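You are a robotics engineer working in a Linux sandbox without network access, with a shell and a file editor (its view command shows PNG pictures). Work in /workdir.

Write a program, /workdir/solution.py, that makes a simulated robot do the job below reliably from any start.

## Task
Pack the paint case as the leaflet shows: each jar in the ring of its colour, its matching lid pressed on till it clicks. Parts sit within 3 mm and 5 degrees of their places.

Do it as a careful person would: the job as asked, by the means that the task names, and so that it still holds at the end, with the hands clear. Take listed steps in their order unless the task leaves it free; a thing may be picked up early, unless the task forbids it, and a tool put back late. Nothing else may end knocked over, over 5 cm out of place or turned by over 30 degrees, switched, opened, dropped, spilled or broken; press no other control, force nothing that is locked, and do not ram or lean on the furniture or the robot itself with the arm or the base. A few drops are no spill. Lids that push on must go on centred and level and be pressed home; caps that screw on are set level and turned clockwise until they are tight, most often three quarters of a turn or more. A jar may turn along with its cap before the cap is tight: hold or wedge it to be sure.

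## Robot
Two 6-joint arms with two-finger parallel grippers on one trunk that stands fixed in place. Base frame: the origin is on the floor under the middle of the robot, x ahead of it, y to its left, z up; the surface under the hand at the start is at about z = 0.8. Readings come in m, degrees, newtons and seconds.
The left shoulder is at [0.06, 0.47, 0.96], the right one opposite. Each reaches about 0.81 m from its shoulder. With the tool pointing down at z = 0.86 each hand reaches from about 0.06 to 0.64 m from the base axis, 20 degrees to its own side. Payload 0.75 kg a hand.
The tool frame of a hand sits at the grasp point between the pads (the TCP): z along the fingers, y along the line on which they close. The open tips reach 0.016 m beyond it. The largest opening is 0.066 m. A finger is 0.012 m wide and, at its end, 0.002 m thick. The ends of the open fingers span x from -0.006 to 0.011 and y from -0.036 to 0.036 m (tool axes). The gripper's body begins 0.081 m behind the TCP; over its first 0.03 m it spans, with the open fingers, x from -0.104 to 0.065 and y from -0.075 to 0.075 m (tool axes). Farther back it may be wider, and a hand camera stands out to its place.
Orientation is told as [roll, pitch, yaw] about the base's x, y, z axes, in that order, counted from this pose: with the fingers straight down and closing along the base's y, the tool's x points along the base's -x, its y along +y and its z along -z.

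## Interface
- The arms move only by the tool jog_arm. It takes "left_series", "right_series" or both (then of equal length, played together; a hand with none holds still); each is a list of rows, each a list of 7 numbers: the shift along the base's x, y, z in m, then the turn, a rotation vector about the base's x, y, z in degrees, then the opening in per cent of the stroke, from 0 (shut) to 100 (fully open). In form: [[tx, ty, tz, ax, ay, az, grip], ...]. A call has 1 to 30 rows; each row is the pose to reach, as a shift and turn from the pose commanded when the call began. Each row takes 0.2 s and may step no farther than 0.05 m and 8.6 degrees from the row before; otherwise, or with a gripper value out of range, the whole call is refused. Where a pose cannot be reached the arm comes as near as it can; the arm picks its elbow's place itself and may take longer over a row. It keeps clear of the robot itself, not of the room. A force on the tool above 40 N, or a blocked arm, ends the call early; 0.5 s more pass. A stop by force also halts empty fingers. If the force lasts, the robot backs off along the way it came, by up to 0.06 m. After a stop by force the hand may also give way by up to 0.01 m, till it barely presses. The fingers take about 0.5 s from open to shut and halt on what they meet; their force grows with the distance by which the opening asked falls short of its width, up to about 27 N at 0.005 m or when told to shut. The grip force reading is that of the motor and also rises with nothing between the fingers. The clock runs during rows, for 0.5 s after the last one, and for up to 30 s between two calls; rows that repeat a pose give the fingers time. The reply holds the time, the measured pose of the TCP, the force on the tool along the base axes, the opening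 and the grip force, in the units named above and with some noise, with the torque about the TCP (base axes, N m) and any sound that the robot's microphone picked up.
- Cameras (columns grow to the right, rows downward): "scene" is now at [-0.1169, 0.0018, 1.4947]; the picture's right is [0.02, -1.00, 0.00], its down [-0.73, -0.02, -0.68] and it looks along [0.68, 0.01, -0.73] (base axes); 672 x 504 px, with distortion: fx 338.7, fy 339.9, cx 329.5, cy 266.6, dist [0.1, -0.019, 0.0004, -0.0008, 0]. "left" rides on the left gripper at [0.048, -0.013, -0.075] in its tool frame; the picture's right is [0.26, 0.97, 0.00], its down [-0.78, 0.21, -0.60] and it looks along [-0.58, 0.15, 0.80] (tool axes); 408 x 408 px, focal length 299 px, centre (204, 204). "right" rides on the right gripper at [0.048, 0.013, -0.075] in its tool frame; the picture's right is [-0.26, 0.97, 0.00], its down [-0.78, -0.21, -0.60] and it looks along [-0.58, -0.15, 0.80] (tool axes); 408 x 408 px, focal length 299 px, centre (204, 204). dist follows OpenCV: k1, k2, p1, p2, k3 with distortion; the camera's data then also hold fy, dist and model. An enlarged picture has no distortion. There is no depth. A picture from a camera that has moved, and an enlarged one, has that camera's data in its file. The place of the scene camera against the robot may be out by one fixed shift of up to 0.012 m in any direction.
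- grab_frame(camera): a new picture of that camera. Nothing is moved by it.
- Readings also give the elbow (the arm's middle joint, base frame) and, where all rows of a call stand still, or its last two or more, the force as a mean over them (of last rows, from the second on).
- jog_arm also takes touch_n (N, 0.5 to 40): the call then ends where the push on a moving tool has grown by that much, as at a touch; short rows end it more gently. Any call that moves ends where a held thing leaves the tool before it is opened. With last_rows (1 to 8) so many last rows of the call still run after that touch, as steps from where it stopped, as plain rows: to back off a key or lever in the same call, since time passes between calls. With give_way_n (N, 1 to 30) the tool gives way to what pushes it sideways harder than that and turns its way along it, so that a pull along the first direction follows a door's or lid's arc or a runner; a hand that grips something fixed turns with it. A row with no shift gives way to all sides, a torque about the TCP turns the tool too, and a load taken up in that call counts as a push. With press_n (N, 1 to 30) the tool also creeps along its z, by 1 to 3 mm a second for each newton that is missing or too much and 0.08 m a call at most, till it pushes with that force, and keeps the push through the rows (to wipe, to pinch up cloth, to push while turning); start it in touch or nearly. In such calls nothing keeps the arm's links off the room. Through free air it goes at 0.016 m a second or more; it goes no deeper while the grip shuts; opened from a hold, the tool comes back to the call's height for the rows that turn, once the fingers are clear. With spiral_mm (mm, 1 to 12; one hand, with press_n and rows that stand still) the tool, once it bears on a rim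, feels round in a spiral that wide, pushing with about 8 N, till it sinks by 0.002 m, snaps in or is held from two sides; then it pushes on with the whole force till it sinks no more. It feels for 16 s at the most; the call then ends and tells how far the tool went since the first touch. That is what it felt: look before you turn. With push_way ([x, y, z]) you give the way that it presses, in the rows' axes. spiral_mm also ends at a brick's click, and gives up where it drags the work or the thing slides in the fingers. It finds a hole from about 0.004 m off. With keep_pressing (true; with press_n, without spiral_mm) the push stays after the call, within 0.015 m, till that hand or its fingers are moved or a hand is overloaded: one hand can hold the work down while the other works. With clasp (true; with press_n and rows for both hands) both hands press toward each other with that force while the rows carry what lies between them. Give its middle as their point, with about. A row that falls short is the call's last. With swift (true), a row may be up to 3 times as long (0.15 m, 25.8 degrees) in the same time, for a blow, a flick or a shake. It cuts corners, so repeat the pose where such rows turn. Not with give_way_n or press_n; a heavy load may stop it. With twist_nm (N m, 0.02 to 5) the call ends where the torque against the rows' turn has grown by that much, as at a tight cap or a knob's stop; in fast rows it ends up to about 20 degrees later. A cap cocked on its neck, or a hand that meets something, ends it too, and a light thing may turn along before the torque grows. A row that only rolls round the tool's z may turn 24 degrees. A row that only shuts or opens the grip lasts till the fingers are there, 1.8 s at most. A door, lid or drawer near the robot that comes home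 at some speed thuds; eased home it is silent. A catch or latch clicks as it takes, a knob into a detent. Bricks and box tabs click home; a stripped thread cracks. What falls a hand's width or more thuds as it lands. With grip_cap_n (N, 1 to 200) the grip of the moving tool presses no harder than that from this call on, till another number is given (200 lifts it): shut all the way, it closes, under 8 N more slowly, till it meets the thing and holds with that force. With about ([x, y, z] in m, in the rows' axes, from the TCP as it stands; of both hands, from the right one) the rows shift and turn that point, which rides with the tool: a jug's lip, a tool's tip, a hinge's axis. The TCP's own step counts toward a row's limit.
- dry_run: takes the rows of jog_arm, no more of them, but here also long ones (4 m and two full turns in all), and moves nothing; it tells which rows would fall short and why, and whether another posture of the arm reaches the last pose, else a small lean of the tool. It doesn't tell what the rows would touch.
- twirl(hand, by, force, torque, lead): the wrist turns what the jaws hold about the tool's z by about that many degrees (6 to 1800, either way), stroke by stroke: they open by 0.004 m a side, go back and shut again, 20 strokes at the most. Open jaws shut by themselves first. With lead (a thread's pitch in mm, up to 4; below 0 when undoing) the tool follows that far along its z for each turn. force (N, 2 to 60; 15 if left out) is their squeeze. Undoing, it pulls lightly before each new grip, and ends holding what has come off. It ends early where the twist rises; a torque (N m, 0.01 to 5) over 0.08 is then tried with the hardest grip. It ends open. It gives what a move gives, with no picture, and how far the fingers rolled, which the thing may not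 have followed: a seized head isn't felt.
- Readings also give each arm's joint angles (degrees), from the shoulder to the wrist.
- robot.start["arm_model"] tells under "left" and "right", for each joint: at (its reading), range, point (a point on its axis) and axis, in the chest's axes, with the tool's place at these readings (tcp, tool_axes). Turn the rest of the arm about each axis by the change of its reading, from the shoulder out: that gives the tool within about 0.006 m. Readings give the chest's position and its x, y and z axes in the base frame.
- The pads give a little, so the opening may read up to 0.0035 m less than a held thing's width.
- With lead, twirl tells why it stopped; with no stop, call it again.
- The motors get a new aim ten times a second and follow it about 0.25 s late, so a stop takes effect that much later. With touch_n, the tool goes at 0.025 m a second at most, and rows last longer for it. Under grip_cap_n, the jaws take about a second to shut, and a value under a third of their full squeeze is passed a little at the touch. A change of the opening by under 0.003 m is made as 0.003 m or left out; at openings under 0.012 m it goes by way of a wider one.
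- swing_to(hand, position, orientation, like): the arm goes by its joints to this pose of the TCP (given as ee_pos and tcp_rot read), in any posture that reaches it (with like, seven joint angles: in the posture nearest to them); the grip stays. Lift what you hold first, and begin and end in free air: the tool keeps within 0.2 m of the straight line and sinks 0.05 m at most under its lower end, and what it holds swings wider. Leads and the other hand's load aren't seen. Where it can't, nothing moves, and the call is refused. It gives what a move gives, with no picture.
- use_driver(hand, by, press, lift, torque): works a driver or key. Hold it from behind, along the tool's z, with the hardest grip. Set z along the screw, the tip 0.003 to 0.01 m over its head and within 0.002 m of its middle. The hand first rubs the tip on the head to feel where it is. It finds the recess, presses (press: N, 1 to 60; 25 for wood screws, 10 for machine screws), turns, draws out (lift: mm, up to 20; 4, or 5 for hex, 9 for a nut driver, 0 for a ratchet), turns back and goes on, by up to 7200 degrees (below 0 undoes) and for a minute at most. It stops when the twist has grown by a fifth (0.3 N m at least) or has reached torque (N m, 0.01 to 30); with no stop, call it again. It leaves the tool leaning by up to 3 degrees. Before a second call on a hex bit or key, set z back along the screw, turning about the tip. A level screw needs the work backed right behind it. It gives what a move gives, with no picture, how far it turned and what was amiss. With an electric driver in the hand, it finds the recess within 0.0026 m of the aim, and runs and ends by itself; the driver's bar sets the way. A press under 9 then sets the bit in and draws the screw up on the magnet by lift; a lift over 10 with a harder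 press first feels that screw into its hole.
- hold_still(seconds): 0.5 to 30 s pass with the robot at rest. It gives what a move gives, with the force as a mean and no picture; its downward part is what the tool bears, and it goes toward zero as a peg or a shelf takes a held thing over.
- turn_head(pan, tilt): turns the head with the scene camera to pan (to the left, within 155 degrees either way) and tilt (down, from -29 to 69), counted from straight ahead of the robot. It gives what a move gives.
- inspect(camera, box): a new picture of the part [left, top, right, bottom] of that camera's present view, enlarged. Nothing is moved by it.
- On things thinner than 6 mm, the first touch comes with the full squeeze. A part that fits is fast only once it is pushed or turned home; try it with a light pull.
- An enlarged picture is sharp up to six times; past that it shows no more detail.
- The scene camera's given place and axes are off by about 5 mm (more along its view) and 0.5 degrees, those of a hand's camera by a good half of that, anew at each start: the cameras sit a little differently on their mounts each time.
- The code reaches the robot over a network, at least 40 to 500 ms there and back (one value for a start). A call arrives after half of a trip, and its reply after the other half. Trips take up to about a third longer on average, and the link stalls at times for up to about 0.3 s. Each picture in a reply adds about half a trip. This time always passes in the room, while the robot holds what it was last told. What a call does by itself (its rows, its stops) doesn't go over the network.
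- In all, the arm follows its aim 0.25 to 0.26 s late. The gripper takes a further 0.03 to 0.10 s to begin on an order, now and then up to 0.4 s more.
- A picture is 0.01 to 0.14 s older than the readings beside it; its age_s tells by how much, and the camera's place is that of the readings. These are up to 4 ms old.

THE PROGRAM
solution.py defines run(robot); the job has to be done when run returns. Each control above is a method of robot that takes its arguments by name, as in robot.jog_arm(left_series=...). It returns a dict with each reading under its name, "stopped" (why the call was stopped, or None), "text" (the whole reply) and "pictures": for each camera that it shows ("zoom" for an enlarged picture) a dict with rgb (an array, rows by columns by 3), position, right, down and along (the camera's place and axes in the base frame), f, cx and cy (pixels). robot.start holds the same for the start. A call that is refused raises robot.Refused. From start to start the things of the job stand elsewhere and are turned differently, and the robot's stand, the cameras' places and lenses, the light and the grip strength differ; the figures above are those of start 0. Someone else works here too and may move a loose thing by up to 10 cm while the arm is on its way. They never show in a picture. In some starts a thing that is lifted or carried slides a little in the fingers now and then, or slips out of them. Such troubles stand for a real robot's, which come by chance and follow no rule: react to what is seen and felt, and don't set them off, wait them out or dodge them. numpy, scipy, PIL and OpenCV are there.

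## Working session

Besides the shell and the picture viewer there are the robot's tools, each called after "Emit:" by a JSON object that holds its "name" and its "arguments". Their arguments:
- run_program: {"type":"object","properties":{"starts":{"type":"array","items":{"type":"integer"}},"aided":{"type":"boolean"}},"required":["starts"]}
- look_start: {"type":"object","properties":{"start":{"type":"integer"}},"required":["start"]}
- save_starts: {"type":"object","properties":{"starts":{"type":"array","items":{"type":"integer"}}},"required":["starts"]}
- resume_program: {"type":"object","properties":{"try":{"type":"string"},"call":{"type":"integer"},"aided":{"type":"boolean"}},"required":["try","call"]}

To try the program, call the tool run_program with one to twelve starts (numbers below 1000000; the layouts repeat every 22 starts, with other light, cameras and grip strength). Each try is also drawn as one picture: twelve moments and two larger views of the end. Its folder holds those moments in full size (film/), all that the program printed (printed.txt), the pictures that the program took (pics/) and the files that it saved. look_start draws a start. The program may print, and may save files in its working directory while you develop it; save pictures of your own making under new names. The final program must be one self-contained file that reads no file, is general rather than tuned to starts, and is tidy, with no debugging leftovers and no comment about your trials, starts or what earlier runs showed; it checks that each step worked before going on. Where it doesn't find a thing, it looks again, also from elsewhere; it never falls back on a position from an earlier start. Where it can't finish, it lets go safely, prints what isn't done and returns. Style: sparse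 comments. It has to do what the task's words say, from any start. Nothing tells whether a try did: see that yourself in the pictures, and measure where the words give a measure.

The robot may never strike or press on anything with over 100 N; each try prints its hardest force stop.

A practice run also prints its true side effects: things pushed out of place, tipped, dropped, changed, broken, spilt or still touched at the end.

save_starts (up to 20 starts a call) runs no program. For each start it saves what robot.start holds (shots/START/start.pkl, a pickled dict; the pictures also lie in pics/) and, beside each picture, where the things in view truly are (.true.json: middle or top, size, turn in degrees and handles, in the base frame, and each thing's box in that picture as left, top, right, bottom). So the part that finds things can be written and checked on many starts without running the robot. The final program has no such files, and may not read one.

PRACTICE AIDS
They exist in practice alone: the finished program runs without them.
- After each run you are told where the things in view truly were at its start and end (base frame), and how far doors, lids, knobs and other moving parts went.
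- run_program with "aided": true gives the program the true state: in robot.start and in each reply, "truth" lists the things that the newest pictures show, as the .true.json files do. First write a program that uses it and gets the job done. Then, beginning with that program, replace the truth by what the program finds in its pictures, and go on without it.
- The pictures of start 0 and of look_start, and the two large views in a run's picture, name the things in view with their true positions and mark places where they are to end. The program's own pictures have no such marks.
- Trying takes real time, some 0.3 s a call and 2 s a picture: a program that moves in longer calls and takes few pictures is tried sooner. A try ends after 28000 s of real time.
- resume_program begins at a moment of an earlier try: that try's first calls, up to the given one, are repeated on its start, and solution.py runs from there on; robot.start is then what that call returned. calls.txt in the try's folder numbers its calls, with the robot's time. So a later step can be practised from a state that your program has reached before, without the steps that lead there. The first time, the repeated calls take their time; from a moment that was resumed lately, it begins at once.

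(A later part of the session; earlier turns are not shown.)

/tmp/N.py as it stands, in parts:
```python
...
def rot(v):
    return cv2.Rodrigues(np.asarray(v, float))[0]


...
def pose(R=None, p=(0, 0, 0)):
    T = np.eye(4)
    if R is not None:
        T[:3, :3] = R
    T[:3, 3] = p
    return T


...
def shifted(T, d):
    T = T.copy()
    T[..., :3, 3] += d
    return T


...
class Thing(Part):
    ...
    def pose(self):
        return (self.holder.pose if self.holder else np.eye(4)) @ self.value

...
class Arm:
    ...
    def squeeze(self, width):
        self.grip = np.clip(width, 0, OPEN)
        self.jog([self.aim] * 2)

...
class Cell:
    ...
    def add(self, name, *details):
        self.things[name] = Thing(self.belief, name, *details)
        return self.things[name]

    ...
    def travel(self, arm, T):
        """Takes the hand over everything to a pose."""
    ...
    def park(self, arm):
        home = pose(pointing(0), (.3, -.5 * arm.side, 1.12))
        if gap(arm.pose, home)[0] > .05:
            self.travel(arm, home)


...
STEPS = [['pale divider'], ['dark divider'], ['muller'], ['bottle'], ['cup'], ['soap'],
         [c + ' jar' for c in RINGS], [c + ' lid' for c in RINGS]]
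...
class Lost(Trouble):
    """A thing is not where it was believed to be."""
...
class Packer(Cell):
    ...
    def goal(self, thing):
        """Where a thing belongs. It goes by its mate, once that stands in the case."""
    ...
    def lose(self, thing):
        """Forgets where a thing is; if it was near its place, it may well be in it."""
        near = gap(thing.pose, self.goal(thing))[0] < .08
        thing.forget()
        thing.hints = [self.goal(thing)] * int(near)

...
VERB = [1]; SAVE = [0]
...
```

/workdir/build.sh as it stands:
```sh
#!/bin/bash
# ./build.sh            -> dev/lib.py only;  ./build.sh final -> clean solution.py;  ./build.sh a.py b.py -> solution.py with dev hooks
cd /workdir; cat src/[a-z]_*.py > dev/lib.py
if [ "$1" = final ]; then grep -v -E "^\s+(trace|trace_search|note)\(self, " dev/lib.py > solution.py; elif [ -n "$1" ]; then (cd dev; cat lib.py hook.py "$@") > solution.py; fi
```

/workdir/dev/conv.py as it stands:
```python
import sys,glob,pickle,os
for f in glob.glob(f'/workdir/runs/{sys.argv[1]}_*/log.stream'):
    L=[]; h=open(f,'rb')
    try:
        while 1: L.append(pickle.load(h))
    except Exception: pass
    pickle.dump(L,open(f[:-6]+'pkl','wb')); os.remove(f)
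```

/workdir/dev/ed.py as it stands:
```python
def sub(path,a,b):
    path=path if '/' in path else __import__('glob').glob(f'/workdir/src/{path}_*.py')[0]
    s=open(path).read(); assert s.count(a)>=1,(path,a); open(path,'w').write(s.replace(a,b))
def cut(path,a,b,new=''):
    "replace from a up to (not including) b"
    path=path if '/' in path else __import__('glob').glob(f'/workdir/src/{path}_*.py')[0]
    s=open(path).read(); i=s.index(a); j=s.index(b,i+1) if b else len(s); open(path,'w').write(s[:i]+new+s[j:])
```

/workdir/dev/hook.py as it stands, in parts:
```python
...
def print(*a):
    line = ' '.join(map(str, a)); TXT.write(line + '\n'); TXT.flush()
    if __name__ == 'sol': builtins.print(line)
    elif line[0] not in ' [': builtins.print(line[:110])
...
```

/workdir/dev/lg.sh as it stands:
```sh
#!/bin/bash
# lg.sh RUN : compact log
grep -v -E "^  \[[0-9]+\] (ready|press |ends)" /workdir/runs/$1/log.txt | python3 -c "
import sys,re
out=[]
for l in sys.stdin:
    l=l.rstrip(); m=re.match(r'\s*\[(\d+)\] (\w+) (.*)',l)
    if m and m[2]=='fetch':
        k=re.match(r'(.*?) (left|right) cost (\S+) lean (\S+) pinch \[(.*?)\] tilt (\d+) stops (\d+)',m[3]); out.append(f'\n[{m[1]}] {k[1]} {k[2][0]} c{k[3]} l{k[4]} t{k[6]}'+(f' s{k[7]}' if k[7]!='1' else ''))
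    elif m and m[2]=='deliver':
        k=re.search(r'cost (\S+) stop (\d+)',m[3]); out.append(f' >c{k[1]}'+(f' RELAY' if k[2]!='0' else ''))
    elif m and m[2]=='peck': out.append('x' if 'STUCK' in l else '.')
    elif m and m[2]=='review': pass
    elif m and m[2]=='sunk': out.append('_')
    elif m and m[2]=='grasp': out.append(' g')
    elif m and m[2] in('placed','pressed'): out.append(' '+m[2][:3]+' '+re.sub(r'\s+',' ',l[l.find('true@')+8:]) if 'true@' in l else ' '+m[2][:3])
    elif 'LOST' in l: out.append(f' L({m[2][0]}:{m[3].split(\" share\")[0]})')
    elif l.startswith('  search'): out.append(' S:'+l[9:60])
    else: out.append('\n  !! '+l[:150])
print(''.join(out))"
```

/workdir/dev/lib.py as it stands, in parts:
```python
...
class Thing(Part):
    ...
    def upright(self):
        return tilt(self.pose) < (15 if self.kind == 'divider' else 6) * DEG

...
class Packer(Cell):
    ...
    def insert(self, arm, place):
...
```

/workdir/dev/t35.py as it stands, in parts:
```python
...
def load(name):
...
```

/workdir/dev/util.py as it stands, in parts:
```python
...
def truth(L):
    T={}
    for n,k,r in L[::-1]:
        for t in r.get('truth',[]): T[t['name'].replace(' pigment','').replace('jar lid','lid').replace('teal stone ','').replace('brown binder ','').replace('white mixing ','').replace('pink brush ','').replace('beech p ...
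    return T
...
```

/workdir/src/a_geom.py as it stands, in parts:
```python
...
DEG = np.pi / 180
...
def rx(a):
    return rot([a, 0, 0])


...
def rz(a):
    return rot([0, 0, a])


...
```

```bash
cd /workdir; python3 - <<'E'
import sys
sys.path.insert(0,'/workdir/dev')
from ed import sub
sub('g',"""    fallen = [[rz(2 * np.pi * k / n) @ rx(lean * DEG) @ R for k in range(n) for R in (upright if lean < 45 else [rz(0)])]
              for lean, n in [(20, 6), (52, 8), (90, 12)][:2 if thing.kind == 'lid' else 3]]""",
"""    leans = [(20, 6, upright), (52, 8, upright[:1]), (90, 12, upright[:1])][:2 if thing.kind == 'lid' else 3]
    fallen = [[rz(2 * np.pi * k / n) @ rx(lean * DEG) @ R for k in range(n) for R in spun] for lean, n, spun in leans]""")
E
./build.sh final; python3 dev/unused.py; cat dev/t45.py; cat dev/t43.py; cat dev/replay.py; ls runs | tail -40; cat dev/drop.py
```

```text
unused def run
stored never loaded set()
undefined set()
long [] lines 2199
import sys; from at import at
import os; os.system('rm -f /tmp/rp/ov_*')
try: g,P=at(sys.argv[1],int(sys.argv[2]),src='/tmp/N.py',quiet=False,save=1)
except SystemExit: pass
import sys,os,pickle,numpy as np,time
sys.path.insert(0,'/workdir/dev')
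from replay import Replay,module
class Stop(BaseException): pass
def before(run,n,src,name='pale divider'):
    """the state just before the picture of call n is used on a thing"""
    os.makedirs('/tmp/rp',exist_ok=True); os.chdir('/tmp/rp')
    g=module(src); g['print']=lambda *a:None
    R=g['Logged'](Replay(run)); P=g['Packer'](R); obs=P.observe; box={}
    def observe(pic,*things):
        if R.n>=n and any(t.name==name for t in things): box['a']=pic,things; raise Stop
        return obs(pic,*things)
    P.observe=observe
    try: P.work()
    except Stop: pass
    del P.observe
    return g,P,*box['a']
if __name__=='__main__':
    run,n=sys.argv[1],int(sys.argv[2])
    g,P,pic,things=before(run,n,'/tmp/N.py'); np.set_printoptions(precision=2,suppress=True)
    for thing in things[:3]:
        T,H,S=P.belief.relate(P.eye(pic),thing.frame()); sight=P.sight(pic,thing,T)
        print(run,thing.name,'sd',np.sqrt(np.diag(S))*[1e3,1e3,1e3,57,57,57],'doubt',sight.doubt(T,S),sight.doubt(T,S+P.slip(thing)))
        def show(tag,f,t0): print('   ',tag,'share %.2f paint %.2f'%(f[2],sight.painted(T@g['twist'](f[0]))),f[0]*[1e3,1e3,1e3,57,57,57],'mah %.1f'%np.sqrt(f[0]@np.linalg.solve(S,f[0])),'%.2fs'%(time.time()-t0))
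        t=time.time(); show('narrow',sight.locate(T,S),t); W=S+P.slip(thing); t=time.time(); show('wide',sight.locate(T,W),t)
        t=time.time(); f=sight.fit(T,W,widest=45); show('w45',sight.fit(T,W,f[0],4),t)
        if thing is things[0]:
          for y in (-14,-7,7,14):
            t=time.time(); f=sight.fit(T,W,np.array([0,y*1e-3,0,0,0,0])); show(f'y{y}',sight.fit(T,W,f[0],4),t)
import sys,pickle,os
class Replay:
    class Refused(Exception): pass
    def __init__(s,run): s.L=pickle.load(open(f'/workdir/runs/{run}/log.pkl','rb')); s.start=s.L[0][2]; s.i=0
    def __getattr__(s,name):
        def f(**k):
            s.i+=1
            if s.i>=len(s.L) or s.L[s.i][0]!=name: print('DIVERGED at',s.i,name); raise SystemExit
            return s.L[s.i][2]
        return f
def module(path):
    g={'__name__':'sol'}; exec(compile(open(path).read(),path,'exec'),g); g['dump']=lambda:None; return g
if __name__=='__main__':
    os.makedirs('/tmp/rp',exist_ok=True); os.chdir('/tmp/rp'); os.system('rm -f ov_*')
    g=module(sys.argv[2] if len(sys.argv)>2 else f'/workdir/runs/{sys.argv[1]}/solution.py'); g['run'](Replay(sys.argv[1]))
029_start1024
030_start1024
031_start1024
032_start1024
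032_start337
032_start440
032_start441
032_start442
032_start443
032_start448
032_start449
033_start1024
033_start337
033_start550
033_start551
033_start555
033_start560
033_start563
033_start570
034_start324
034_start550
034_start551
034_start556
034_start557
034_start558
034_start563
034_start571
035_start2002
035_start2003
035_start2004
035_start2005
035_start2006
035_start2007
035_start2008
035_start2009
035_start2010
035_start2011
035_start2012
036_start2003
036_start2005
VERB[0]=1; SAVE[0]=0
del STEPS[2:]
_deliver = Packer.deliver; DROPPED = set()
def deliver(self, arm):
    thing = arm.load
    if thing.name not in DROPPED:
        DROPPED.add(thing.name)
        rng = np.random.default_rng(int(abs(self.case.pose[0, 3]) * 1e6) + len(DROPPED))
        T = shifted(arm.pose, [rng.uniform(-.012, .012), rng.uniform(0, .03), rng.uniform(0, .04)])
        T[:3, :3] = rot(rng.normal(0, 5, 3) * DEG) @ T[:3, :3]
        arm.straight(T); arm.squeeze(.03); self.robot.hold_still(seconds=1)
        print('DROPPED', thing.name, self.robot.truth[thing.name]['centre'], self.robot.truth[thing.name]['yaw'], self.robot.truth[thing.name]['tilt'])
        arm.load = None; self.lose(thing)
        raise Lost('dropped')
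    _deliver(self, arm)
Packer.deliver = deliver
```

```bash
cd /workdir; ./build.sh opt.py; cp solution.py /tmp/N.py; cat dev/at.py; dev/lg.sh 036_start2003 | cut -c1-170 | head -40; cd dev; time python3 t45.py 036_start2003 84 | cut -c1-200
```

```text
"""replay a run with its own program up to call N and give the packer:  g,P=at(run,N)"""
import sys,os,pickle
from replay import Replay,module
class Stop(BaseException): pass
def at(run,n,src=None,quiet=True,save=0):
    os.makedirs('/tmp/rp',exist_ok=True); os.chdir('/tmp/rp')
    g=module(src or f'/workdir/runs/{run}/solution.py'); g['SAVE'][0]=save
    if quiet: g['print']=lambda *a:None
    R=Replay(run); box={}
    class Cut(Replay):
        def __init__(s): s.__dict__.update(R.__dict__)
        def __getattr__(s,name):
            f=Replay.__getattr__(s,name)
            def h(**k):
                if s.i>=n: raise Stop
                return f(**k)
            return h
    init=g['Packer'].__init__
    def new(s,robot): box['P']=s; init(s,robot)
    g['Packer'].__init__=new
    try: g['run'](Cut())
    except Stop: pass
    return g,box['P']
 S:s soap [(0.45, 3, (392, -248)), (0.4, 25, (374, -11 S:r muller [(0.75, 16, (509, -398)), (0.75, 16, (509, S:l green jar [(0.64, 16, (536, 271)), (0.64, 16, (53
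[27] pale divider r c0.1 l0 t0 g >c0.0._ pla [ 0.26 -0.5 0. ] tilt 0
[55] dark divider r c0.1 l0 t1 g >c0.0
  !! the right arm was stopped: stopped in row 7 (right hand): the held thing left the tool; the commanded pose is now the measured one S:s dark divider [(0.33, 1, (530, 
[78] dark divider r c0.1 l0 t4 g
  !! the fingers found no dark divider S:s dark divider [(0.36, 1, (538, -202)), (0.25, 1, ( S:s dark divider [(0.36, 1, (538, -202)), (0.36, 1, ( S:r dark divider [(0.41
[101] dark divider r c0.7 l16 t5 g
  !! the fingers found no dark divider S:s dark divider [(0.51, 0, (540, -129)), (0.38, 0, ( S:r dark divider [(0.38, 4, (538, -133)), (0.34, 4, ( S:r dark divider [(0.38
  !! the dark divider was not found S:s dark divider [(0.41, 1, (541, -129)), (0.41, 1, ( S:s dark divider [(0.41, 1, (541, -129)), (0.41, 1, ( S:r dark divider [(0.35, 5
[168] dark divider r c1.3 l0 t4 g
  !! the fingers found no dark divider S:s dark divider [(0.39, 1, (538, -202)), (0.19, 0, ( S:s dark divider [(0.39, 1, (538, -202)), (0.39, 1, ( S:r dark divider [(0.39
[194] dark divider r c1.5 l0 t2 L(r:dark divider)
  !! the dark divider is not where it was S:s dark divider [(0.41, 1, (540, -129)), (0.39, 1, ( S:s dark divider [(0.41, 1, (540, -129)), (0.41, 1, ( S:r dark divider [(0
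  !! the dark divider was not found S:s dark divider [(0.4, 2, (538, -202)), (0.39, 2, (5 S:s dark divider [(0.4, 2, (539, -202)), (0.39, 2, (5 S:r dark divider [(0.31, 2
  !! the dark divider was not found S:s dark divider [(0.39, 3, (539, -202)), (0.39, 2, ( S:s dark divider [(0.39, 3, (539, -202)), (0.39, 2, ( S:r dark divider [(0.34, 2
  !! the dark divider was not found S:s dark divider [(0.39, 3, (539, -202)), (0.39, 2, ( S:s dark divider [(0.39, 3, (540, -202)), (0.39, 3, ( S:r dark divider [(0.32, 3
[331] dark divider r c1.3 l8 t1 L(r:dark divider)
  !! the dark divider is not where it was S:s dark divider [(0.39, 1, (537, -201)), (0.23, 1, ( S:s dark divider [(0.39, 1, (537, -201)), (0.39, 1, ( S:r dark divider [(0
[351] dark divider r c1.6 l0 t3 L(r:dark divider)
  !! the dark divider is not where it was S:s dark divider [(0.38, 1, (538, -202)), (0.2, 1, (5 S:s dark divider [(0.38, 1, (538, -202)), (0.38, 1, ( S:r dark divider [(0
  !! the dark divider was not found S:s dark divider [(0.38, 1, (538, -202)), (0.38, 1, ( S:s dark divider [(0.38, 1, (539, -203)), (0.38, 1, ( S:r dark divider [(0.38, 2
[434] dark divider r c1.4 l8 t4 L(r:dark divider)
  !! the dark divider is not where it was S:s dark divider [(0.39, 1, (538, -202)), (0.24, 0, ( S:s dark divider [(0.39, 1, (538, -202)), (0.39, 1, (
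  !! Not done: dark divider, muller, bottle, cup, soap, white jar, yellow jar, red jar, green jar, blue jar, black jar, white lid, yellow lid, red lid, gre
  !! END calls 448 t=2026 clock=1410 253940
  search s soap [(0.45, 3, (392, -248)), (0.4, 25, (374, -114)), (0.4, 24, (369, -115))]
  search r muller [(0.75, 16, (509, -398)), (0.75, 16, (509, -398)), (0.75, 16, (508, -398))]
  search l green jar [(0.64, 16, (536, 271)), (0.64, 16, (536, 271)), (0.64, 16, (536, 271))]
[27] fetch pale divider right cost 0.1 lean 0 pinch [-25.   0.  28.] tilt 0 stops 1 t=57 clock=91
  [35] grasp pale divider [-0.05 -0.19  0.53 -0.11  0.13  0.16] lean 0 z 0.8069
  [38] deliver pale divider cost 0.0 stop 0 w 4.8 
  [45] ready pale divider [ 0.    0.38 28.55  0.26  0.37  0.06] lean 1
  [46] peck pale divider 26 ok [-0.45  0.02 22.93 -0.05  0.29  0.07]
  [48] ends pale divider [-3.41 -2.85] [-0.38  0.01 22.87 -0.15  0.25 -0.03]
  [52] sunk pale divider [ 0.23  0.04 -0.44 -0.07 -0.36 -0.17] true@52 [ 0.26 -0.5  -0.  ] tilt 0
  [55] placed pale divider [ 0.76 -0.18  0.16  0.05 -0.65 -0.14] true@55 [ 0.26 -0.5   0.  ] tilt 0
[55] fetch dark divider right cost 0.1 lean 0 pinch [-33.   0.  28.] tilt 1 stops 1 t=60 clock=143
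  [62] grasp dark divider [ 1.    1.18 -0.51  0.12 -0.3   0.32] lean 0 z 0.8075
  [65] deliver dark divider cost 0.0 stop 0 w 4.8 
the right arm was stopped: stopped in row 7 (right hand): the held thing left the tool; the commanded pose is now the measured one
  search s dark divider [(0.73, 103, (519, -231)), (0.73, 103, (516, -230)), (0.72, 103, (515, -229))]
  search r dark divider [(0.76, 103, (522, -230)), (0.76, 103, (522, -231)), (0.76, 103, (522, -231))]
[78] fetch dark divider right cost 12.0 lean 90 pinch [-22.    3.4  20. ] tilt 103 stops 1 t=96 clock=201
END calls 84 t=96 clock=217 449360
real	1m37.151s
user	1m39.974s
sys	0m0.934s
```

```bash
cd /tmp/rp; ls ov_* | tail; python3 - <<'E'
import cv2,glob,numpy as np
fs=sorted(glob.glob('/tmp/rp/ov_*.jpg'))[-4:]
ims=[]
for f in fs:
    im=cv2.imread(f); print(f,im.shape)
    if im.shape[1]>1000: continue
    ims.append(cv2.resize(im,(700,700)))
cv2.imwrite('/tmp/m.jpg',np.hstack(ims[:3]))
E
```

```text
ov_0047.jpg
ov_0048.jpg
ov_0055.jpg
ov_0057.jpg
ov_0059.jpg
ov_0065.jpg
ov_0076.jpg
ov_0078.jpg
ov_0080.jpg
ov_0082.jpg
/tmp/rp/ov_0076.jpg (845, 2518, 3)
/tmp/rp/ov_0078.jpg (816, 816, 3)
/tmp/rp/ov_0080.jpg (816, 816, 3)
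/tmp/rp/ov_0082.jpg (816, 816, 3)
```

View /tmp/m.jpg

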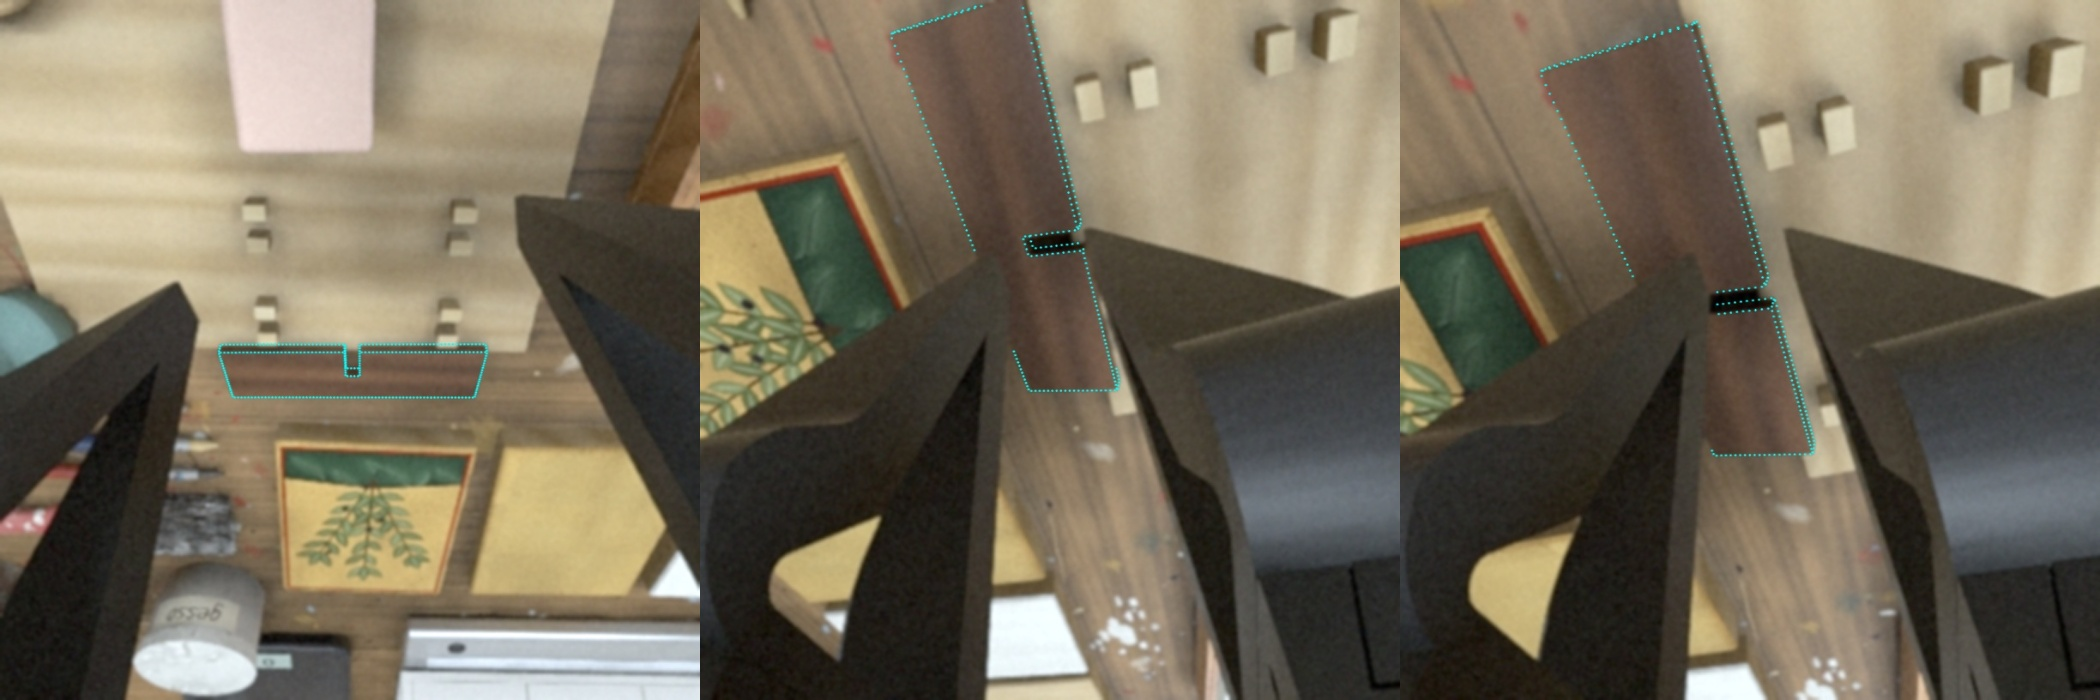

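```bash
cd /workdir; cat > dev/flat.py <<'E'
VERB[0]=1; SAVE[0]=0
del STEPS[2:]
_deliver = Packer.deliver; DROPPED = set()
def deliver(self, arm):
    thing = arm.load
    if thing.name not in DROPPED:
        DROPPED.add(thing.name)
        rng = np.random.default_rng(int(abs(self.case.pose[0, 3]) * 1e6) + len(DROPPED))
        way = (self.goal(thing) - thing.pose)[:3, 3] * [1, 1, 0]
        T = shifted(arm.pose, way * rng.uniform(0, .35) + [rng.uniform(-.015, .015), 0, rng.uniform(0.0, .03)])
        T[:3, :3] = rot(rng.normal(0, 5, 3) * DEG) @ rot(thing.pose[:3, 0] * rng.choice([-1, 1]) * rng.uniform(15, 28) * DEG) @ T[:3, :3]
        self.travel(arm, T); arm.squeeze(.03); self.robot.hold_still(seconds=1)
        arm.load = None; self.lose(thing)
        self.park(arm); self.robot.grab_frame(camera='scene')
        print('DROPPED', thing.name, self.robot.truth[thing.name]['centre'], self.robot.truth[thing.name]['yaw'], self.robot.truth[thing.name]['tilt'])
        raise Lost('dropped')
    _deliver(self, arm)
Packer.deliver = deliver
E
./build.sh flat.py; cp solution.py /tmp/N.py
```

```text
(no output)
```

Emit:
{"name": "run_program", "arguments": {"starts": [2003,2002,2006,2009], "aided": true}}

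```text
start 2003: the program ran to its end; ended at 1679 s after 465 calls; force stops 1, the hardest at 40 N; side effects: none; picture: runs/037_start2003/film.png
truly, at the start (base frame, m): beech paint case middle [0.421, 0.057, 0.817], turned -94.0 degrees; white pigment jar middle [0.411, 0.435, 0.831], turned -87.0 degrees; yellow pigment jar middle [0.503, 0.333, 0.831], turned -81.0 degrees; red pigment jar middle [0.506, 0.522, 0.831], turned -4.0 degrees; green pigment jar middle [0.54, 0.268, 0.827], turned 81.0 degrees; blue pigment jar middle [0.407, 0.507, 0.831], turned -87.0 degrees; black pigment jar middle [0.475, 0.418, 0.831], turned 8.0 degrees; pale divider middle [0.45, -0.225, 0.828], turned -90.0 degrees; dark divider middle [0.5, -0.225, 0.828], turned -90.0 degrees; teal stone muller middle [0.509, -0.402, 0.84], turned -107.0 degrees; brown binder bottle middle [0.328, -0.218, 0.851], turned -86.0 degrees; white mixing cup middle [0.351, -0.356, 0.836], turned 56.0 degrees; pink brush soap middle [0.385, -0.243, 0.837], turned 1.0 degrees; white jar lid middle [0.316, 0.504, 0.814], turned 3.0 degrees; yellow jar lid middle [0.345, 0.359, 0.814], turned -87.0 degrees; red jar lid middle [0.418, 0.291, 0.814], turned -87.0 degrees
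truly, at the end (base frame, m): beech paint case middle [0.421, 0.057, 0.817], turned -94.0 degrees; white pigment jar middle [0.411, 0.435, 0.831], turned -87.0 degrees; yellow pigment jar middle [0.503, 0.333, 0.831], turned -81.0 degrees; red pigment jar middle [0.506, 0.522, 0.831], turned -4.0 degrees; green pigment jar middle [0.54, 0.268, 0.827], turned 81.0 degrees; blue pigment jar middle [0.407, 0.507, 0.831], turned -87.0 degrees; black pigment jar middle [0.475, 0.418, 0.831], turned 8.0 degrees; pale divider middle [0.48, -0.229, 0.82], turned -90.0 degrees; dark divider middle [0.503, -0.231, 0.828], turned -90.0 degrees; teal stone muller middle [0.509, -0.409, 0.84], turned -106.0 degrees; brown binder bottle middle [0.328, -0.224, 0.851], turned -86.0 degrees; white mixing cup middle [0.351, -0.361, 0.836], turned 56.0 degrees; pink brush soap middle [0.385, -0.248, 0.837], turned 1.0 degrees; white jar lid middle [0.316, 0.504, 0.814], turned 3.0 degrees; yellow jar lid middle [0.345, 0.359, 0.814], turned -87.0 degrees; red jar lid middle [0.418, 0.291, 0.814], turned -87.0 degrees
DROPPED pale divider [0.488, -0.224, 0.826] -90.0 34
dropped
the right arm was stopped: stopped in row 20 (right hand): the force on the tool passed its limit at 40 N (the
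something is in the way of the fingers at the pale divider
something is in the way of the fingers at the pale divider
the pale divider is not where it was
the pale divider is not where it was
something is in the way of the fingers at the pale divider
the fingers found no pale divider
the pale divider is not where it was
the fingers found no pale divider
the pale divider is not where it was
something is in the way of the fingers at the pale divider
the fingers found no pale divider
the fingers found no pale divider
the pale divider is not where it was
the pale divider is not where it was
the pale divider is not where it was
the pale divider is not where it was
the fingers found no pale divider
the fingers found no pale divider
the pale divider is not where it was
the pale divider is not where it was
the pale divider is not where it was
the pale divider is not where it was
the pale divider has to be taken in another way
the fingers found no pale divider
Not done: pale divider, dark divider
END calls 465 t=2532 clock=1657 264240

start 2002: the program ran to its end; ended at 1379 s after 482 calls; force stops 9, the hardest at 49 N; side effects: none; picture: runs/037_start2002/film.png
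truly, at the start (base frame, m): beech paint case middle [0.47, -0.001, 0.817], turned -96.0 degrees; white pigment jar middle [0.47, 0.384, 0.831], turned -90.0 degrees; yellow pigment jar middle [0.57, 0.323, 0.831], turned -31.0 degrees; red pigment jar middle [0.54, 0.456, 0.831], turned -90.0 degrees; green pigment jar middle [0.603, 0.256, 0.826], turned 166.0 degrees; blue pigment jar middle [0.481, 0.487, 0.831], turned 134.0 degrees; black pigment jar middle [0.526, 0.388, 0.831], turned 139.0 degrees; pale divider middle [0.5, -0.275, 0.828], turned -90.0 degrees; dark divider middle [0.55, -0.275, 0.828], turned -90.0 degrees; teal stone muller middle [0.522, -0.451, 0.841], turned 79.0 degrees; brown binder bottle middle [0.37, -0.243, 0.851], turned -89.0 degrees; white mixing cup middle [0.454, -0.394, 0.836], turned 92.0 degrees; pink brush soap middle [0.459, -0.274, 0.837], turned 171.0 degrees; white jar lid middle [0.395, 0.502, 0.812], turned 68.0 degrees; yellow jar lid middle [0.392, 0.363, 0.814], turned 127.0 degrees; red jar lid middle [0.47, 0.24, 0.814], turned -90.0 degrees
truly, at the end (base frame, m): beech paint case middle [0.47, -0.001, 0.817], turned -96.0 degrees; white pigment jar middle [0.47, 0.384, 0.831], turned -90.0 degrees; yellow pigment jar middle [0.57, 0.323, 0.831], turned -31.0 degrees; red pigment jar middle [0.54, 0.456, 0.831], turned -90.0 degrees; green pigment jar middle [0.603, 0.256, 0.826], turned 166.0 degrees; blue pigment jar middle [0.481, 0.487, 0.831], turned 134.0 degrees; black pigment jar middle [0.526, 0.388, 0.831], turned 139.0 degrees; pale divider middle [0.521, -0.245, 0.819], turned -85.0 degrees; dark divider middle [0.551, -0.277, 0.828], turned -90.0 degrees; teal stone muller middle [0.524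, -0.454, 0.841], turned 78.0 degrees; brown binder bottle middle [0.371, -0.245, 0.851], turned -89.0 degrees; white mixing cup middle [0.456, -0.397, 0.836], turned 93.0 degrees; pink brush soap middle [0.46, -0.277, 0.837], turned 171.0 degrees; white jar lid middle [0.395, 0.502, 0.812], turned 68.0 degrees; yellow jar lid middle [0.392, 0.363, 0.814], turned 127.0 degrees; red jar lid middle [0.47, 0.24, 0.814], turned -90.0 degrees
DROPPED pale divider [0.52, -0.242, 0.82] -85.0 116
dropped
the pale divider is not where it was
the pale divider is not where it was
the pale divider is not where it was
the fingers found no pale divider
the pale divider is not where it was
the pale divider has to be taken in another way
the pale divider is not where it was
the fingers found no pale divider
the fingers found no pale divider
the pale divider has to be taken in another way
the pale divider is not where it was
the fingers found no pale divider
the pale divider is not where it was
the pale divider is not where it was
the pale divider has to be taken in another way
the right arm was stopped: stopped in row 3 (right hand): the force on the tool passed its limit at 41 N (the 
the right arm was stopped: stopped in row 4 (right hand): the force on the tool passed its limit at 48 N (the 
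the right arm was stopped: stopped in row 4 (right hand): the force on the tool passed its limit at 44 N (the 
the right arm was stopped: stopped in row 5 (right hand): the force on the tool passed its limit at 44 N (the 
the right arm was stopped: stopped in row 4 (right hand): the force on the tool passed its limit at 40 N (the 
something is in the way of the fingers at the pale divider
the right arm was stopped: stopped in row 6 (right hand): the force on the tool passed its limit at 40 N (the 
something is in the way of the fingers at the pale divider
the pale divider has slipped from the fingers
the pale divider is not where it was
the pale divider is not where it was
the pale divider is not where it was
the pale divider is not where it was
the right arm was stopped: stopped in row 6 (right hand): the force on the tool passed its limit at 46 N (the 
the right arm was stopped: stopped in row 3 (right hand): the force on the tool passed its limit at 48 N (the 
the right arm was stopped: stopped in row 3 (right hand): the force on the tool passed its limit at 49 N (the 
the pale divider is not where it was
the pale divider is not where it was
Not done: pale divider, dark divider
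END calls 482 t=2251 clock=1360 269764

start 2006: the program ran to its end; ended at 1456 s after 537 calls; force stops 2, the hardest at 50 N; side effects: none; picture: runs/037_start2006/film.png
truly, at the start (base frame, m): beech paint case middle [0.516, -0.08, 0.817], turned -90.0 degrees; white pigment jar middle [0.535, 0.335, 0.831], turned -92.0 degrees; yellow pigment jar middle [0.603, 0.261, 0.831], turned -92.0 degrees; red pigment jar middle [0.607, 0.405, 0.831], turned -92.0 degrees; green pigment jar middle [0.629, 0.19, 0.831], turned 133.0 degrees; blue pigment jar middle [0.537, 0.407, 0.831], turned -92.0 degrees; black pigment jar middle [0.633, 0.325, 0.831], turned -22.0 degrees; pale divider middle [0.569, -0.356, 0.828], turned -90.0 degrees; dark divider middle [0.619, -0.356, 0.828], turned -90.0 degrees; teal stone muller middle [0.45, -0.405, 0.844], turned 137.0 degrees; brown binder bottle middle [0.489, -0.307, 0.851], turned -90.0 degrees; white mixing cup middle [0.4, -0.52, 0.828], turned -103.0 degrees; pink brush soap middle [0.525, -0.39, 0.837], turned -148.0 degrees; white jar lid middle [0.43, 0.406, 0.813], turned 166.0 degrees; yellow jar lid middle [0.463, 0.265, 0.814], turned -92.0 degrees; red jar lid middle [0.531, 0.191, 0.814], turned -92.0 degrees
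truly, at the end (base frame, m): beech paint case middle [0.52, -0.079, 0.817], turned -89.0 degrees; white pigment jar middle [0.535, 0.335, 0.831], turned -92.0 degrees; yellow pigment jar middle [0.603, 0.261, 0.831], turned -92.0 degrees; red pigment jar middle [0.607, 0.405, 0.831], turned -92.0 degrees; green pigment jar middle [0.629, 0.19, 0.831], turned 133.0 degrees; blue pigment jar middle [0.537, 0.407, 0.831], turned -92.0 degrees; black pigment jar middle [0.633, 0.325, 0.831], turned -22.0 degrees; pale divider middle [0.543, -0.311, 0.817], turned -67.0 degrees; dark divider middle [0.63, -0.355, 0.828], turned -88.0 degrees; teal stone muller middle [0.461, -0.407, 0.844], turned 137.0 degrees; brown binder bottle middle [0.497, -0.317, 0.851], turned -98.0 degrees; white mixing cup middle [0.4, -0.52, 0.828], turned -103.0 degrees; pink brush soap middle [0.535, -0.392, 0.837], turned -147.0 degrees; white jar lid middle [0.43, 0.406, 0.813], turned 166.0 degrees; yellow jar lid middle [0.463, 0.265, 0.814], turned -92.0 degrees; red jar lid middle [0.531, 0.191, 0.814], turned -92.0 degrees
DROPPED pale divider [0.542, -0.308, 0.819] -65.0 113
dropped
something is in the way of the fingers at the pale divider
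something is in the way of the fingers at the pale divider
something is in the way of the fingers at the pale divider
the right arm was stopped: stopped in row 7 (right hand): the force on the tool passed its limit at 50 N (the 
something is in the way of the fingers at the pale divider
the fingers did not close well on the pale divider
the pale divider has slipped from the fingers
the pale divider is not where it was
the fingers found no pale divider
the fingers found no pale divider
the fingers found no pale divider
the pale divider is not where it was
the pale divider is not where it was
the pale divider is not where it was
the fingers found no pale divider
the fingers found no pale divider
the pale divider is not where it was
the pale divider is not where it was
the pale divider is not where it was
the pale divider is not where it was
the pale divider is not where it was
the pale divider is not where it was
the pale divider is not where it was
the pale divider is not where it was
the pale divider is not where it was
the pale divider is not where it was
the pale divider is not where it was
the pale divider is not where it was
the pale divider is not where it was
the pale divider is not where it was
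the pale divider is not where it was
the pale divider is not where it was
the pale divider is not where it was
Not done: pale divider, dark divider
END calls 537 t=2462 clock=1440 280388

start 2009: the program ran to its end; ended at 1660 s after 478 calls; force stops 1, the hardest at 40 N; side effects: none; picture: runs/037_start2009/film.png
truly, at the start (base frame, m): beech paint case middle [0.409, 0.054, 0.817], turned -82.0 degrees; white pigment jar middle [0.37, 0.434, 0.831], turned -90.0 degrees; yellow pigment jar middle [0.471, 0.354, 0.831], turned 161.0 degrees; red pigment jar middle [0.431, 0.522, 0.831], turned -128.0 degrees; green pigment jar middle [0.513, 0.277, 0.818], turned 94.0 degrees; blue pigment jar middle [0.337, 0.526, 0.831], turned -68.0 degrees; black pigment jar middle [0.466, 0.414, 0.831], turned 8.0 degrees; pale divider middle [0.4, -0.225, 0.828], turned -90.0 degrees; dark divider middle [0.45, -0.225, 0.828], turned -90.0 degrees; teal stone muller middle [0.388, -0.4, 0.841], turned -124.0 degrees; brown binder bottle middle [0.351, -0.176, 0.851], turned -1.0 degrees; white mixing cup middle [0.282, -0.355, 0.836], turned -109.0 degrees; pink brush soap middle [0.288, -0.249, 0.837], turned 142.0 degrees; white jar lid middle [0.267, 0.538, 0.812], turned 76.0 degrees; yellow jar lid middle [0.3, 0.362, 0.814], turned -90.0 degrees; red jar lid middle [0.37, 0.29, 0.814], turned -90.0 degrees
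truly, at the end (base frame, m): beech paint case middle [0.417, 0.056, 0.817], turned -79.0 degrees; white pigment jar middle [0.37, 0.434, 0.831], turned -90.0 degrees; yellow pigment jar middle [0.471, 0.354, 0.831], turned 161.0 degrees; red pigment jar middle [0.431, 0.522, 0.831], turned -128.0 degrees; green pigment jar middle [0.513, 0.275, 0.818], turned 94.0 degrees; blue pigment jar middle [0.337, 0.526, 0.831], turned -68.0 degrees; black pigment jar middle [0.466, 0.414, 0.831], turned 8.0 degrees; pale divider middle [0.396, -0.18, 0.823], turned -93.0 degrees; dark divider middle [0.45, -0.225, 0.828], turned -90.0 degrees; teal stone muller middle [0.388, -0.4, 0.841], turned -124.0 degrees; brown binder bottle middle [0.351, -0.176, 0.851], turned -1.0 degrees; white mixing cup middle [0.282, -0.355, 0.836], turned -109.0 degrees; pink brush soap middle [0.288, -0.249, 0.837], turned 142.0 degrees; white jar lid middle [0.267, 0.538, 0.812], turned 76.0 degrees; yellow jar lid middle [0.3, 0.362, 0.814], turned -90.0 degrees; red jar lid middle [0.37, 0.29, 0.814], turned -90.0 degrees
DROPPED pale divider [0.396, -0.18, 0.823] -93.0 90
dropped
the pale divider is not where it was
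the pale divider is not where it was
the right arm was stopped: stopped in row 1 (right hand): the force on the tool passed its limit at 40 N (the 
the pale divider has to be taken in another way
the pale divider has to be taken in another way
the pale divider is out of reach
the pale divider is not where it was
the pale divider has to be taken in another way
the fingers did not close well on the pale divider
the pale divider is not where it was
the pale divider is not where it was
the pale divider is out of reach
the pale divider is not where it was
the pale divider was not found
the pale divider was not found
the pale divider is not where it was
something is in the way of the fingers at the pale divider
the pale divider is not where it was
the pale divider is out of reach
the pale divider is out of reach
the pale divider is not where it was
the fingers found no pale divider
the pale divider is not where it was
the fingers found no pale divider
the pale divider is not where it was
the pale divider is not where it was
Not done: pale divider, dark divider
END calls 478 t=2643 clock=1628 255852
```

```bash
cd /workdir; python3 dev/conv.py 037; for s in 2003 2002 2006 2009; do echo == $s; grep -v "^   \[" runs/037_start$s/log.txt | cut -c1-170 | sed -n 1,26p; done
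```

```text
== 2003
  search s soap [(0.45, 3, (392, -248)), (0.37, 26, (370, -115)), (0.27, 18, (389, -256))]
  search r muller [(0.73, 16, (509, -398)), (0.73, 16, (509, -398)), (0.73, 16, (508, -398))]
  search l green jar [(0.65, 16, (535, 270)), (0.65, 16, (535, 270)), (0.65, 16, (535, 270))]
[27] fetch pale divider right cost 0.1 lean 0 pinch [-25.   0.  28.] tilt 0 stops 1 t=215 clock=92
  [35] grasp pale divider [-0.08  0.06 -0.06 -0.13  0.08  0.22] lean 0 z 0.8065
DROPPED pale divider [0.488, -0.224, 0.826] -90.0 34
dropped
  search s pale divider [(0.65, 72, (469, -227)), (0.65, 71, (478, -229)), (0.65, 70, (478, -230))]
  search r pale divider [(0.67, 55, (475, -227)), (0.66, 53, (476, -227)), (0.63, 41, (479, -227))]
[53] fetch pale divider right cost 17.3 lean 24 pinch [-25.   0.  28.] tilt 41 stops 1 t=344 clock=164
the right arm was stopped: stopped in row 20 (right hand): the force on the tool passed its limit at 40 N (the readings are from after the stop); the commanded pose is no
[55] fetch pale divider right cost 17.3 lean 24 pinch [-25.   0.  28.] tilt 41 stops 1 t=359 clock=181
  [62] grasp pale divider [ 3.43 -5.21  4.91  0.38 -0.93 -0.82] lean 40 z 0.8074
something is in the way of the fingers at the pale divider
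[63] fetch pale divider right cost 17.0 lean 24 pinch [-25.   0.  28.] tilt 35 stops 1 t=386 clock=196
  [71] grasp pale divider [ 5.39 -5.08  2.95  0.2  -0.58 -0.57] lean 50 z 0.8182
something is in the way of the fingers at the pale divider
[72] fetch pale divider right cost 15.5 lean 90 pinch [45.   4.4 20. ] tilt 44 stops 1 t=424 clock=220
the pale divider is not where it was
  search s pale divider [(0.47, 83, (469, -139)), (0.46, 97, (471, -178)), (0.42, 101, (412, -179))]
  search r pale divider [(0.43, 101, (456, -208)), (0.43, 69, (419, -203)), (0.4, 109, (459, -204))]
[87] fetch pale divider right cost 12.6 lean 90 pinch [-22.    3.4  20. ] tilt 104 stops 1 t=516 clock=272
the pale divider is not where it was
  search s pale divider [(0.52, 83, (467, -139)), (0.52, 83, (466, -138)), (0.47, 99, (473, -179))]
  search r pale divider [(0.51, 97, (468, -179)), (0.51, 96, (469, -180)), (0.5, 98, (467, -179))]
[102] fetch pale divider right cost 12.8 lean 90 pinch [-22.   -3.4  20. ] tilt 98 stops 1 t=630 clock=341
== 2002
  search r muller [(0.84, 18, (519, -441)), (0.84, 18, (519, -441)), (0.84, 18, (518, -441))]
  search l green jar [(0.59, 57, (582, 250)), (0.58, 58, (581, 251)), (0.58, 58, (581, 251))]
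  search l white lid [(0.7, 19, (388, 497)), (0.7, 19, (388, 497)), (0.7, 19, (388, 497))]
[29] fetch pale divider right cost 1.0 lean 24 pinch [-25.   0.  28.] tilt 0 stops 1 t=217 clock=86
  [37] grasp pale divider [ 0.44 -0.41  1.22 -0.01 -0.13 -0.24] lean 24 z 0.8084
  [40] swing pale divider 0.33/0.67 0.14/0.66 0.15/0.66 0.08/0.62 0.09/0.62 0.15/0.69 0.33/0.67 0.29/0.68 0.40/0.77 0.24/0.84 0.30/0.89 0.24/0.69
DROPPED pale divider [0.52, -0.242, 0.82] -85.0 116
dropped
  search s pale divider [(0.52, 77, (430, -187)), (0.52, 76, (430, -187)), (0.51, 77, (428, -187))]
  search r pale divider [(0.4, 75, (429, -186)), (0.4, 75, (429, -186)), (0.4, 16, (428, -182))]
  search r pale divider [(0.53, 82, (428, -186)), (0.53, 81, (431, -187)), (0.53, 81, (430, -186))]
[57] fetch pale divider right cost 21.4 lean 90 pinch [22.   3.4 20. ] tilt 79 stops 1 t=359 clock=158
the pale divider is not where it was
  search s pale divider [(0.52, 77, (431, -187)), (0.52, 77, (430, -187)), (0.52, 77, (428, -186))]
  search r pale divider [(0.42, 78, (431, -186)), (0.41, 81, (429, -187)), (0.41, 81, (427, -188))]
  search r pale divider [(0.47, 95, (429, -185)), (0.45, 72, (426, -186)), (0.45, 71, (424, -185))]
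[75] fetch pale divider right cost 21.6 lean 90 pinch [-22.   -3.4  20. ] tilt 77 stops 1 t=471 clock=219
the pale divider is not where it was
  search s pale divider [(0.52, 77, (434, -188)), (0.52, 76, (431, -187)), (0.51, 77, (428, -188))]
  search r pale divider [(0.43, 78, (430, -186)), (0.43, 78, (430, -187)), (0.43, 77, (430, -186))]
[91] fetch pale divider right cost 24.5 lean 90 pinch [-22.   -3.4  20. ] tilt 75 stops 1 t=592 clock=283
the pale divider is not where it was
  search s pale divider [(0.52, 77, (433, -188)), (0.52, 76, (431, -187)), (0.51, 76, (429, -187))]
  search r pale divider [(0.5, 74, (427, -188)), (0.5, 73, (425, -186)), (0.5, 72, (429, -190))]
[107] fetch pale divider right cost 20.8 lean 90 pinch [-22.    3.4  20. ] tilt 74 stops 1 t=689 clock=342
  [114] grasp pale divider [ 0.6  -1.22  1.68 -0.06 -0.1   0.16] lean 12 z 0.8058
== 2006
  search l white lid [(0.72, 38, (433, 406)), (0.72, 31, (433, 407)), (0.72, 19, (430, 405))]
[24] fetch pale divider right cost 0.1 lean 0 pinch [-25.   0.  28.] tilt 0 stops 1 t=189 clock=68
  [32] grasp pale divider [ 0.27  0.11  0.06  0.22 -0.03  0.05] lean 0 z 0.8060
DROPPED pale divider [0.542, -0.308, 0.819] -65.0 113
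dropped
  search s pale divider [(0.47, 93, (434, -324)), (0.47, 87, (473, -324)), (0.32, 124, (621, -305))]
  search r pale divider [(0.49, 84, (440, -324)), (0.49, 84, (440, -324)), (0.49, 84, (440, -325))]
[50] fetch pale divider right cost 25.9 lean 90 pinch [-22.    3.4  20. ] tilt 93 stops 1 t=303 clock=122
  [57] grasp pale divider [ 1.09 -0.43  7.45  0.21 -0.73 -0.06] lean 1 z 0.8010
something is in the way of the fingers at the pale divider
[58] fetch pale divider right cost 24.8 lean 90 pinch [-22.    3.4  20. ] tilt 90 stops 1 t=329 clock=147
  [65] grasp pale divider [ 2.44 -1.83 12.86  0.14 -1.05 -0.51] lean 5 z 0.7964
something is in the way of the fingers at the pale divider
[66] fetch pale divider right cost 24.0 lean 90 pinch [-22.    3.4  20. ] tilt 90 stops 1 t=347 clock=159
  [73] grasp pale divider [ 3.67 -0.66 13.74  0.31 -1.34 -0.47] lean 6 z 0.7954
something is in the way of the fingers at the pale divider
[74] fetch pale divider right cost 26.6 lean 90 pinch [-22.    3.4  20. ] tilt 89 stops 1 t=364 clock=170
the right arm was stopped: stopped in row 7 (right hand): the force on the tool passed its limit at 50 N (the readings are from after the stop); the commanded pose is now
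[82] fetch pale divider right cost 27.8 lean 90 pinch [45.   4.4 20. ] tilt 90 stops 1 t=384 clock=182
  [89] grasp pale divider [ 5.09  1.12  7.21  0.35 -1.42  0.09] lean 17 z 0.7940
something is in the way of the fingers at the pale divider
[90] fetch pale divider right cost 27.8 lean 90 pinch [-22.    3.4  20. ] tilt 90 stops 1 t=403 clock=195
  [97] grasp pale divider [ 2.17  2.02 13.94  0.35 -1.3   0.17] lean 8 z 0.7943
the fingers did not close well on the pale divider
[100] fetch pale divider right cost 24.9 lean 90 pinch [45.   4.4 20. ] tilt 90 stops 1 t=427 clock=210
  [107] grasp pale divider [ 1.97  7.75 12.92  0.   -1.82 -0.31] lean 32 z 0.7929
== 2009
  search r muller [(0.73, 19, (385, -393)), (0.73, 19, (385, -393)), (0.73, 19, (385, -393))]
  search l green jar [(0.64, 90, (494, 274)), (0.64, 90, (494, 274)), (0.64, 90, (494, 274))]
  search l white jar [(0.63, 0, (377, 432)), (0.63, 0, (376, 432)), (0.58, 14, (386, 440))]
  search l white lid [(0.67, 18, (270, 539)), (0.67, 17, (269, 540)), (0.67, 17, (269, 540))]
  search l black lid [(0.69, 20, (265, 428)), (0.69, 20, (265, 428)), (0.68, 19, (265, 428))]
[33] fetch pale divider right cost 0.1 lean 0 pinch [-25.   0.  28.] tilt 0 stops 1 t=232 clock=103
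  [41] grasp pale divider [-0.79 -0.35 -0.98 -0.05  0.14  0.05] lean 0 z 0.8069
DROPPED pale divider [0.396, -0.18, 0.823] -93.0 90
dropped
  search s pale divider [(0.51, 95, (324, -179)), (0.49, 94, (331, -180)), (0.48, 85, (323, -139))]
  search r pale divider [(0.43, 31, (489, -152)), (0.42, 67, (498, -149)), (0.4, 68, (486, -148))]
[59] fetch pale divider right cost 5.7 lean 40 pinch [-25.   0.  28.] tilt 41 stops 1 t=348 clock=162
the pale divider is not where it was
  search s pale divider [(0.54, 49, (550, -81)), (0.52, 47, (551, -82)), (0.52, 47, (549, -81))]
  search r pale divider [(0.34, 28, (437, -115)), (0.25, 84, (488, -153)), (0.22, 98, (481, -114))]
  search r pale divider [(0.38, 50, (493, -154)), (0.37, 47, (546, -81)), (0.37, 47, (545, -81))]
  search r pale divider [(0.53, 61, (497, -153)), (0.46, 21, (583, -158)), (0.43, 18, (490, -129))]
[77] fetch pale divider right cost 22.9 lean 90 pinch [22.   3.4 20. ] tilt 56 stops 1 t=458 clock=228
the pale divider is not where it was
  search s pale divider [(0.54, 49, (550, -82)), (0.54, 47, (551, -82)), (0.54, 46, (549, -82))]
  search r pale divider [(0.51, 44, (484, -164)), (0.47, 23, (482, -169)), (0.46, 17, (502, -162))]
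[91] fetch pale divider right cost 6.1 lean 32 pinch [25.  0. 28.] tilt 43 stops 1 t=548 clock=277
the right arm was stopped: stopped in row 1 (right hand): the force on the tool passed its limit at 40 N (the readings are from after the stop); the commanded pose is now
[94] fetch pale divider right cost 6.1 lean 32 pinch [25.  0. 28.] tilt 43 stops 1 t=568 clock=298
the pale divider has to be taken in another way
[97] fetch pale divider right cost 28.9 lean 90 pinch [45.   4.4 20. ] tilt 49 stops 1 t=576 clock=303
```

```bash
cd /workdir; cat dev/mont.py; ls runs/037_start2003/pics | head -30; python3 - <<'E'
import pickle,cv2,numpy as np
rows=[]
for s,n in ((2003,53),(2002,57),(2006,50),(2009,59)):
    L=pickle.load(open(f'/workdir/runs/037_start{s}/log.pkl','rb'))
    print(s,[(i,L[i][0],list(L[i][2].get('pictures',{}))) for i in range(n-12,n+6) if L[i][2].get('pictures')])
E
```

```text
import sys,pickle,cv2,numpy as np
run=sys.argv[1]; L=pickle.load(open(f'/workdir/runs/{run}/log.pkl','rb'))
ims=[]
for a in sys.argv[2:]:
    lo,hi=(map(int,a.split('-')) if '-' in a else (int(a),int(a)))
    for n in range(lo,hi+1):
        if L[n][0] in('grab_frame','inspect'):
            for k,p in L[n][2]['pictures'].items():
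                im=p['rgb'][...,::-1].copy(); im=cv2.resize(im,(int(408*im.shape[1]/im.shape[0]),408)); im=im[:, (im.shape[1]-408)//2:][:,:408].copy()
                cv2.putText(im,f'{n} {k}',(4,16),0,.55,(0,255,255),1); ims.append(im)
ims=ims[:12]; w=min(len(ims),4 if len(ims)>6 else 3)
while len(ims)%w: ims.append(ims[0]*0)
cv2.imwrite('/tmp/m.jpg',np.vstack([np.hstack(ims[i:i+w]) for i in range(0,len(ims),w)]),[1,90])
000_left.json
000_left.png
000_right.json
000_right.png
000_scene.json
000_scene.png
005_scene.json
005_scene.png
006_zoom.json
006_zoom.png
007_zoom.json
007_zoom.png
008_zoom.json
008_zoom.png
009_zoom.json
009_zoom.png
010_zoom.json
010_zoom.png
011_zoom.json
011_zoom.png
012_zoom.json
012_zoom.png
013_zoom.json
013_zoom.png
017_left.json
017_left.png
019_left.json
019_left.png
024_right.json
024_right.png
2003 [(43, 'grab_frame', ['scene']), (44, 'inspect', ['zoom']), (45, 'inspect', ['zoom']), (46, 'inspect', ['zoom']), (47, 'inspect', ['zoom']), (48, 'inspect', ['zoom']), (49, 'inspect', ['zoom']), (50, 'inspect', ['zoom']), (51, 'inspect', ['zoom']), (53, 'grab_frame', ['right']), (57, 'grab_frame', ['right'])]
2002 [(45, 'grab_frame', ['scene']), (46, 'inspect', ['zoom']), (47, 'inspect', ['zoom']), (48, 'inspect', ['zoom']), (49, 'inspect', ['zoom']), (50, 'inspect', ['zoom']), (51, 'inspect', ['zoom']), (52, 'inspect', ['zoom']), (53, 'inspect', ['zoom']), (55, 'grab_frame', ['right']), (57, 'grab_frame', ['right']), (59, 'grab_frame', ['right']), (61, 'grab_frame', ['right'])]
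2006 [(40, 'grab_frame', ['scene']), (41, 'inspect', ['zoom']), (42, 'inspect', ['zoom']), (43, 'inspect', ['zoom']), (44, 'inspect', ['zoom']), (45, 'inspect', ['zoom']), (46, 'inspect', ['zoom']), (47, 'inspect', ['zoom']), (48, 'inspect', ['zoom']), (50, 'grab_frame', ['right']), (52, 'grab_frame', ['right']), (54, 'grab_frame', ['right'])]
2009 [(49, 'grab_frame', ['scene']), (50, 'inspect', ['zoom']), (51, 'inspect', ['zoom']), (52, 'inspect', ['zoom']), (53, 'inspect', ['zoom']), (54, 'inspect', ['zoom']), (55, 'inspect', ['zoom']), (56, 'inspect', ['zoom']), (57, 'inspect', ['zoom']), (59, 'grab_frame', ['right']), (61, 'grab_frame', ['right']), (64, 'inspect', ['zoom'])]
```

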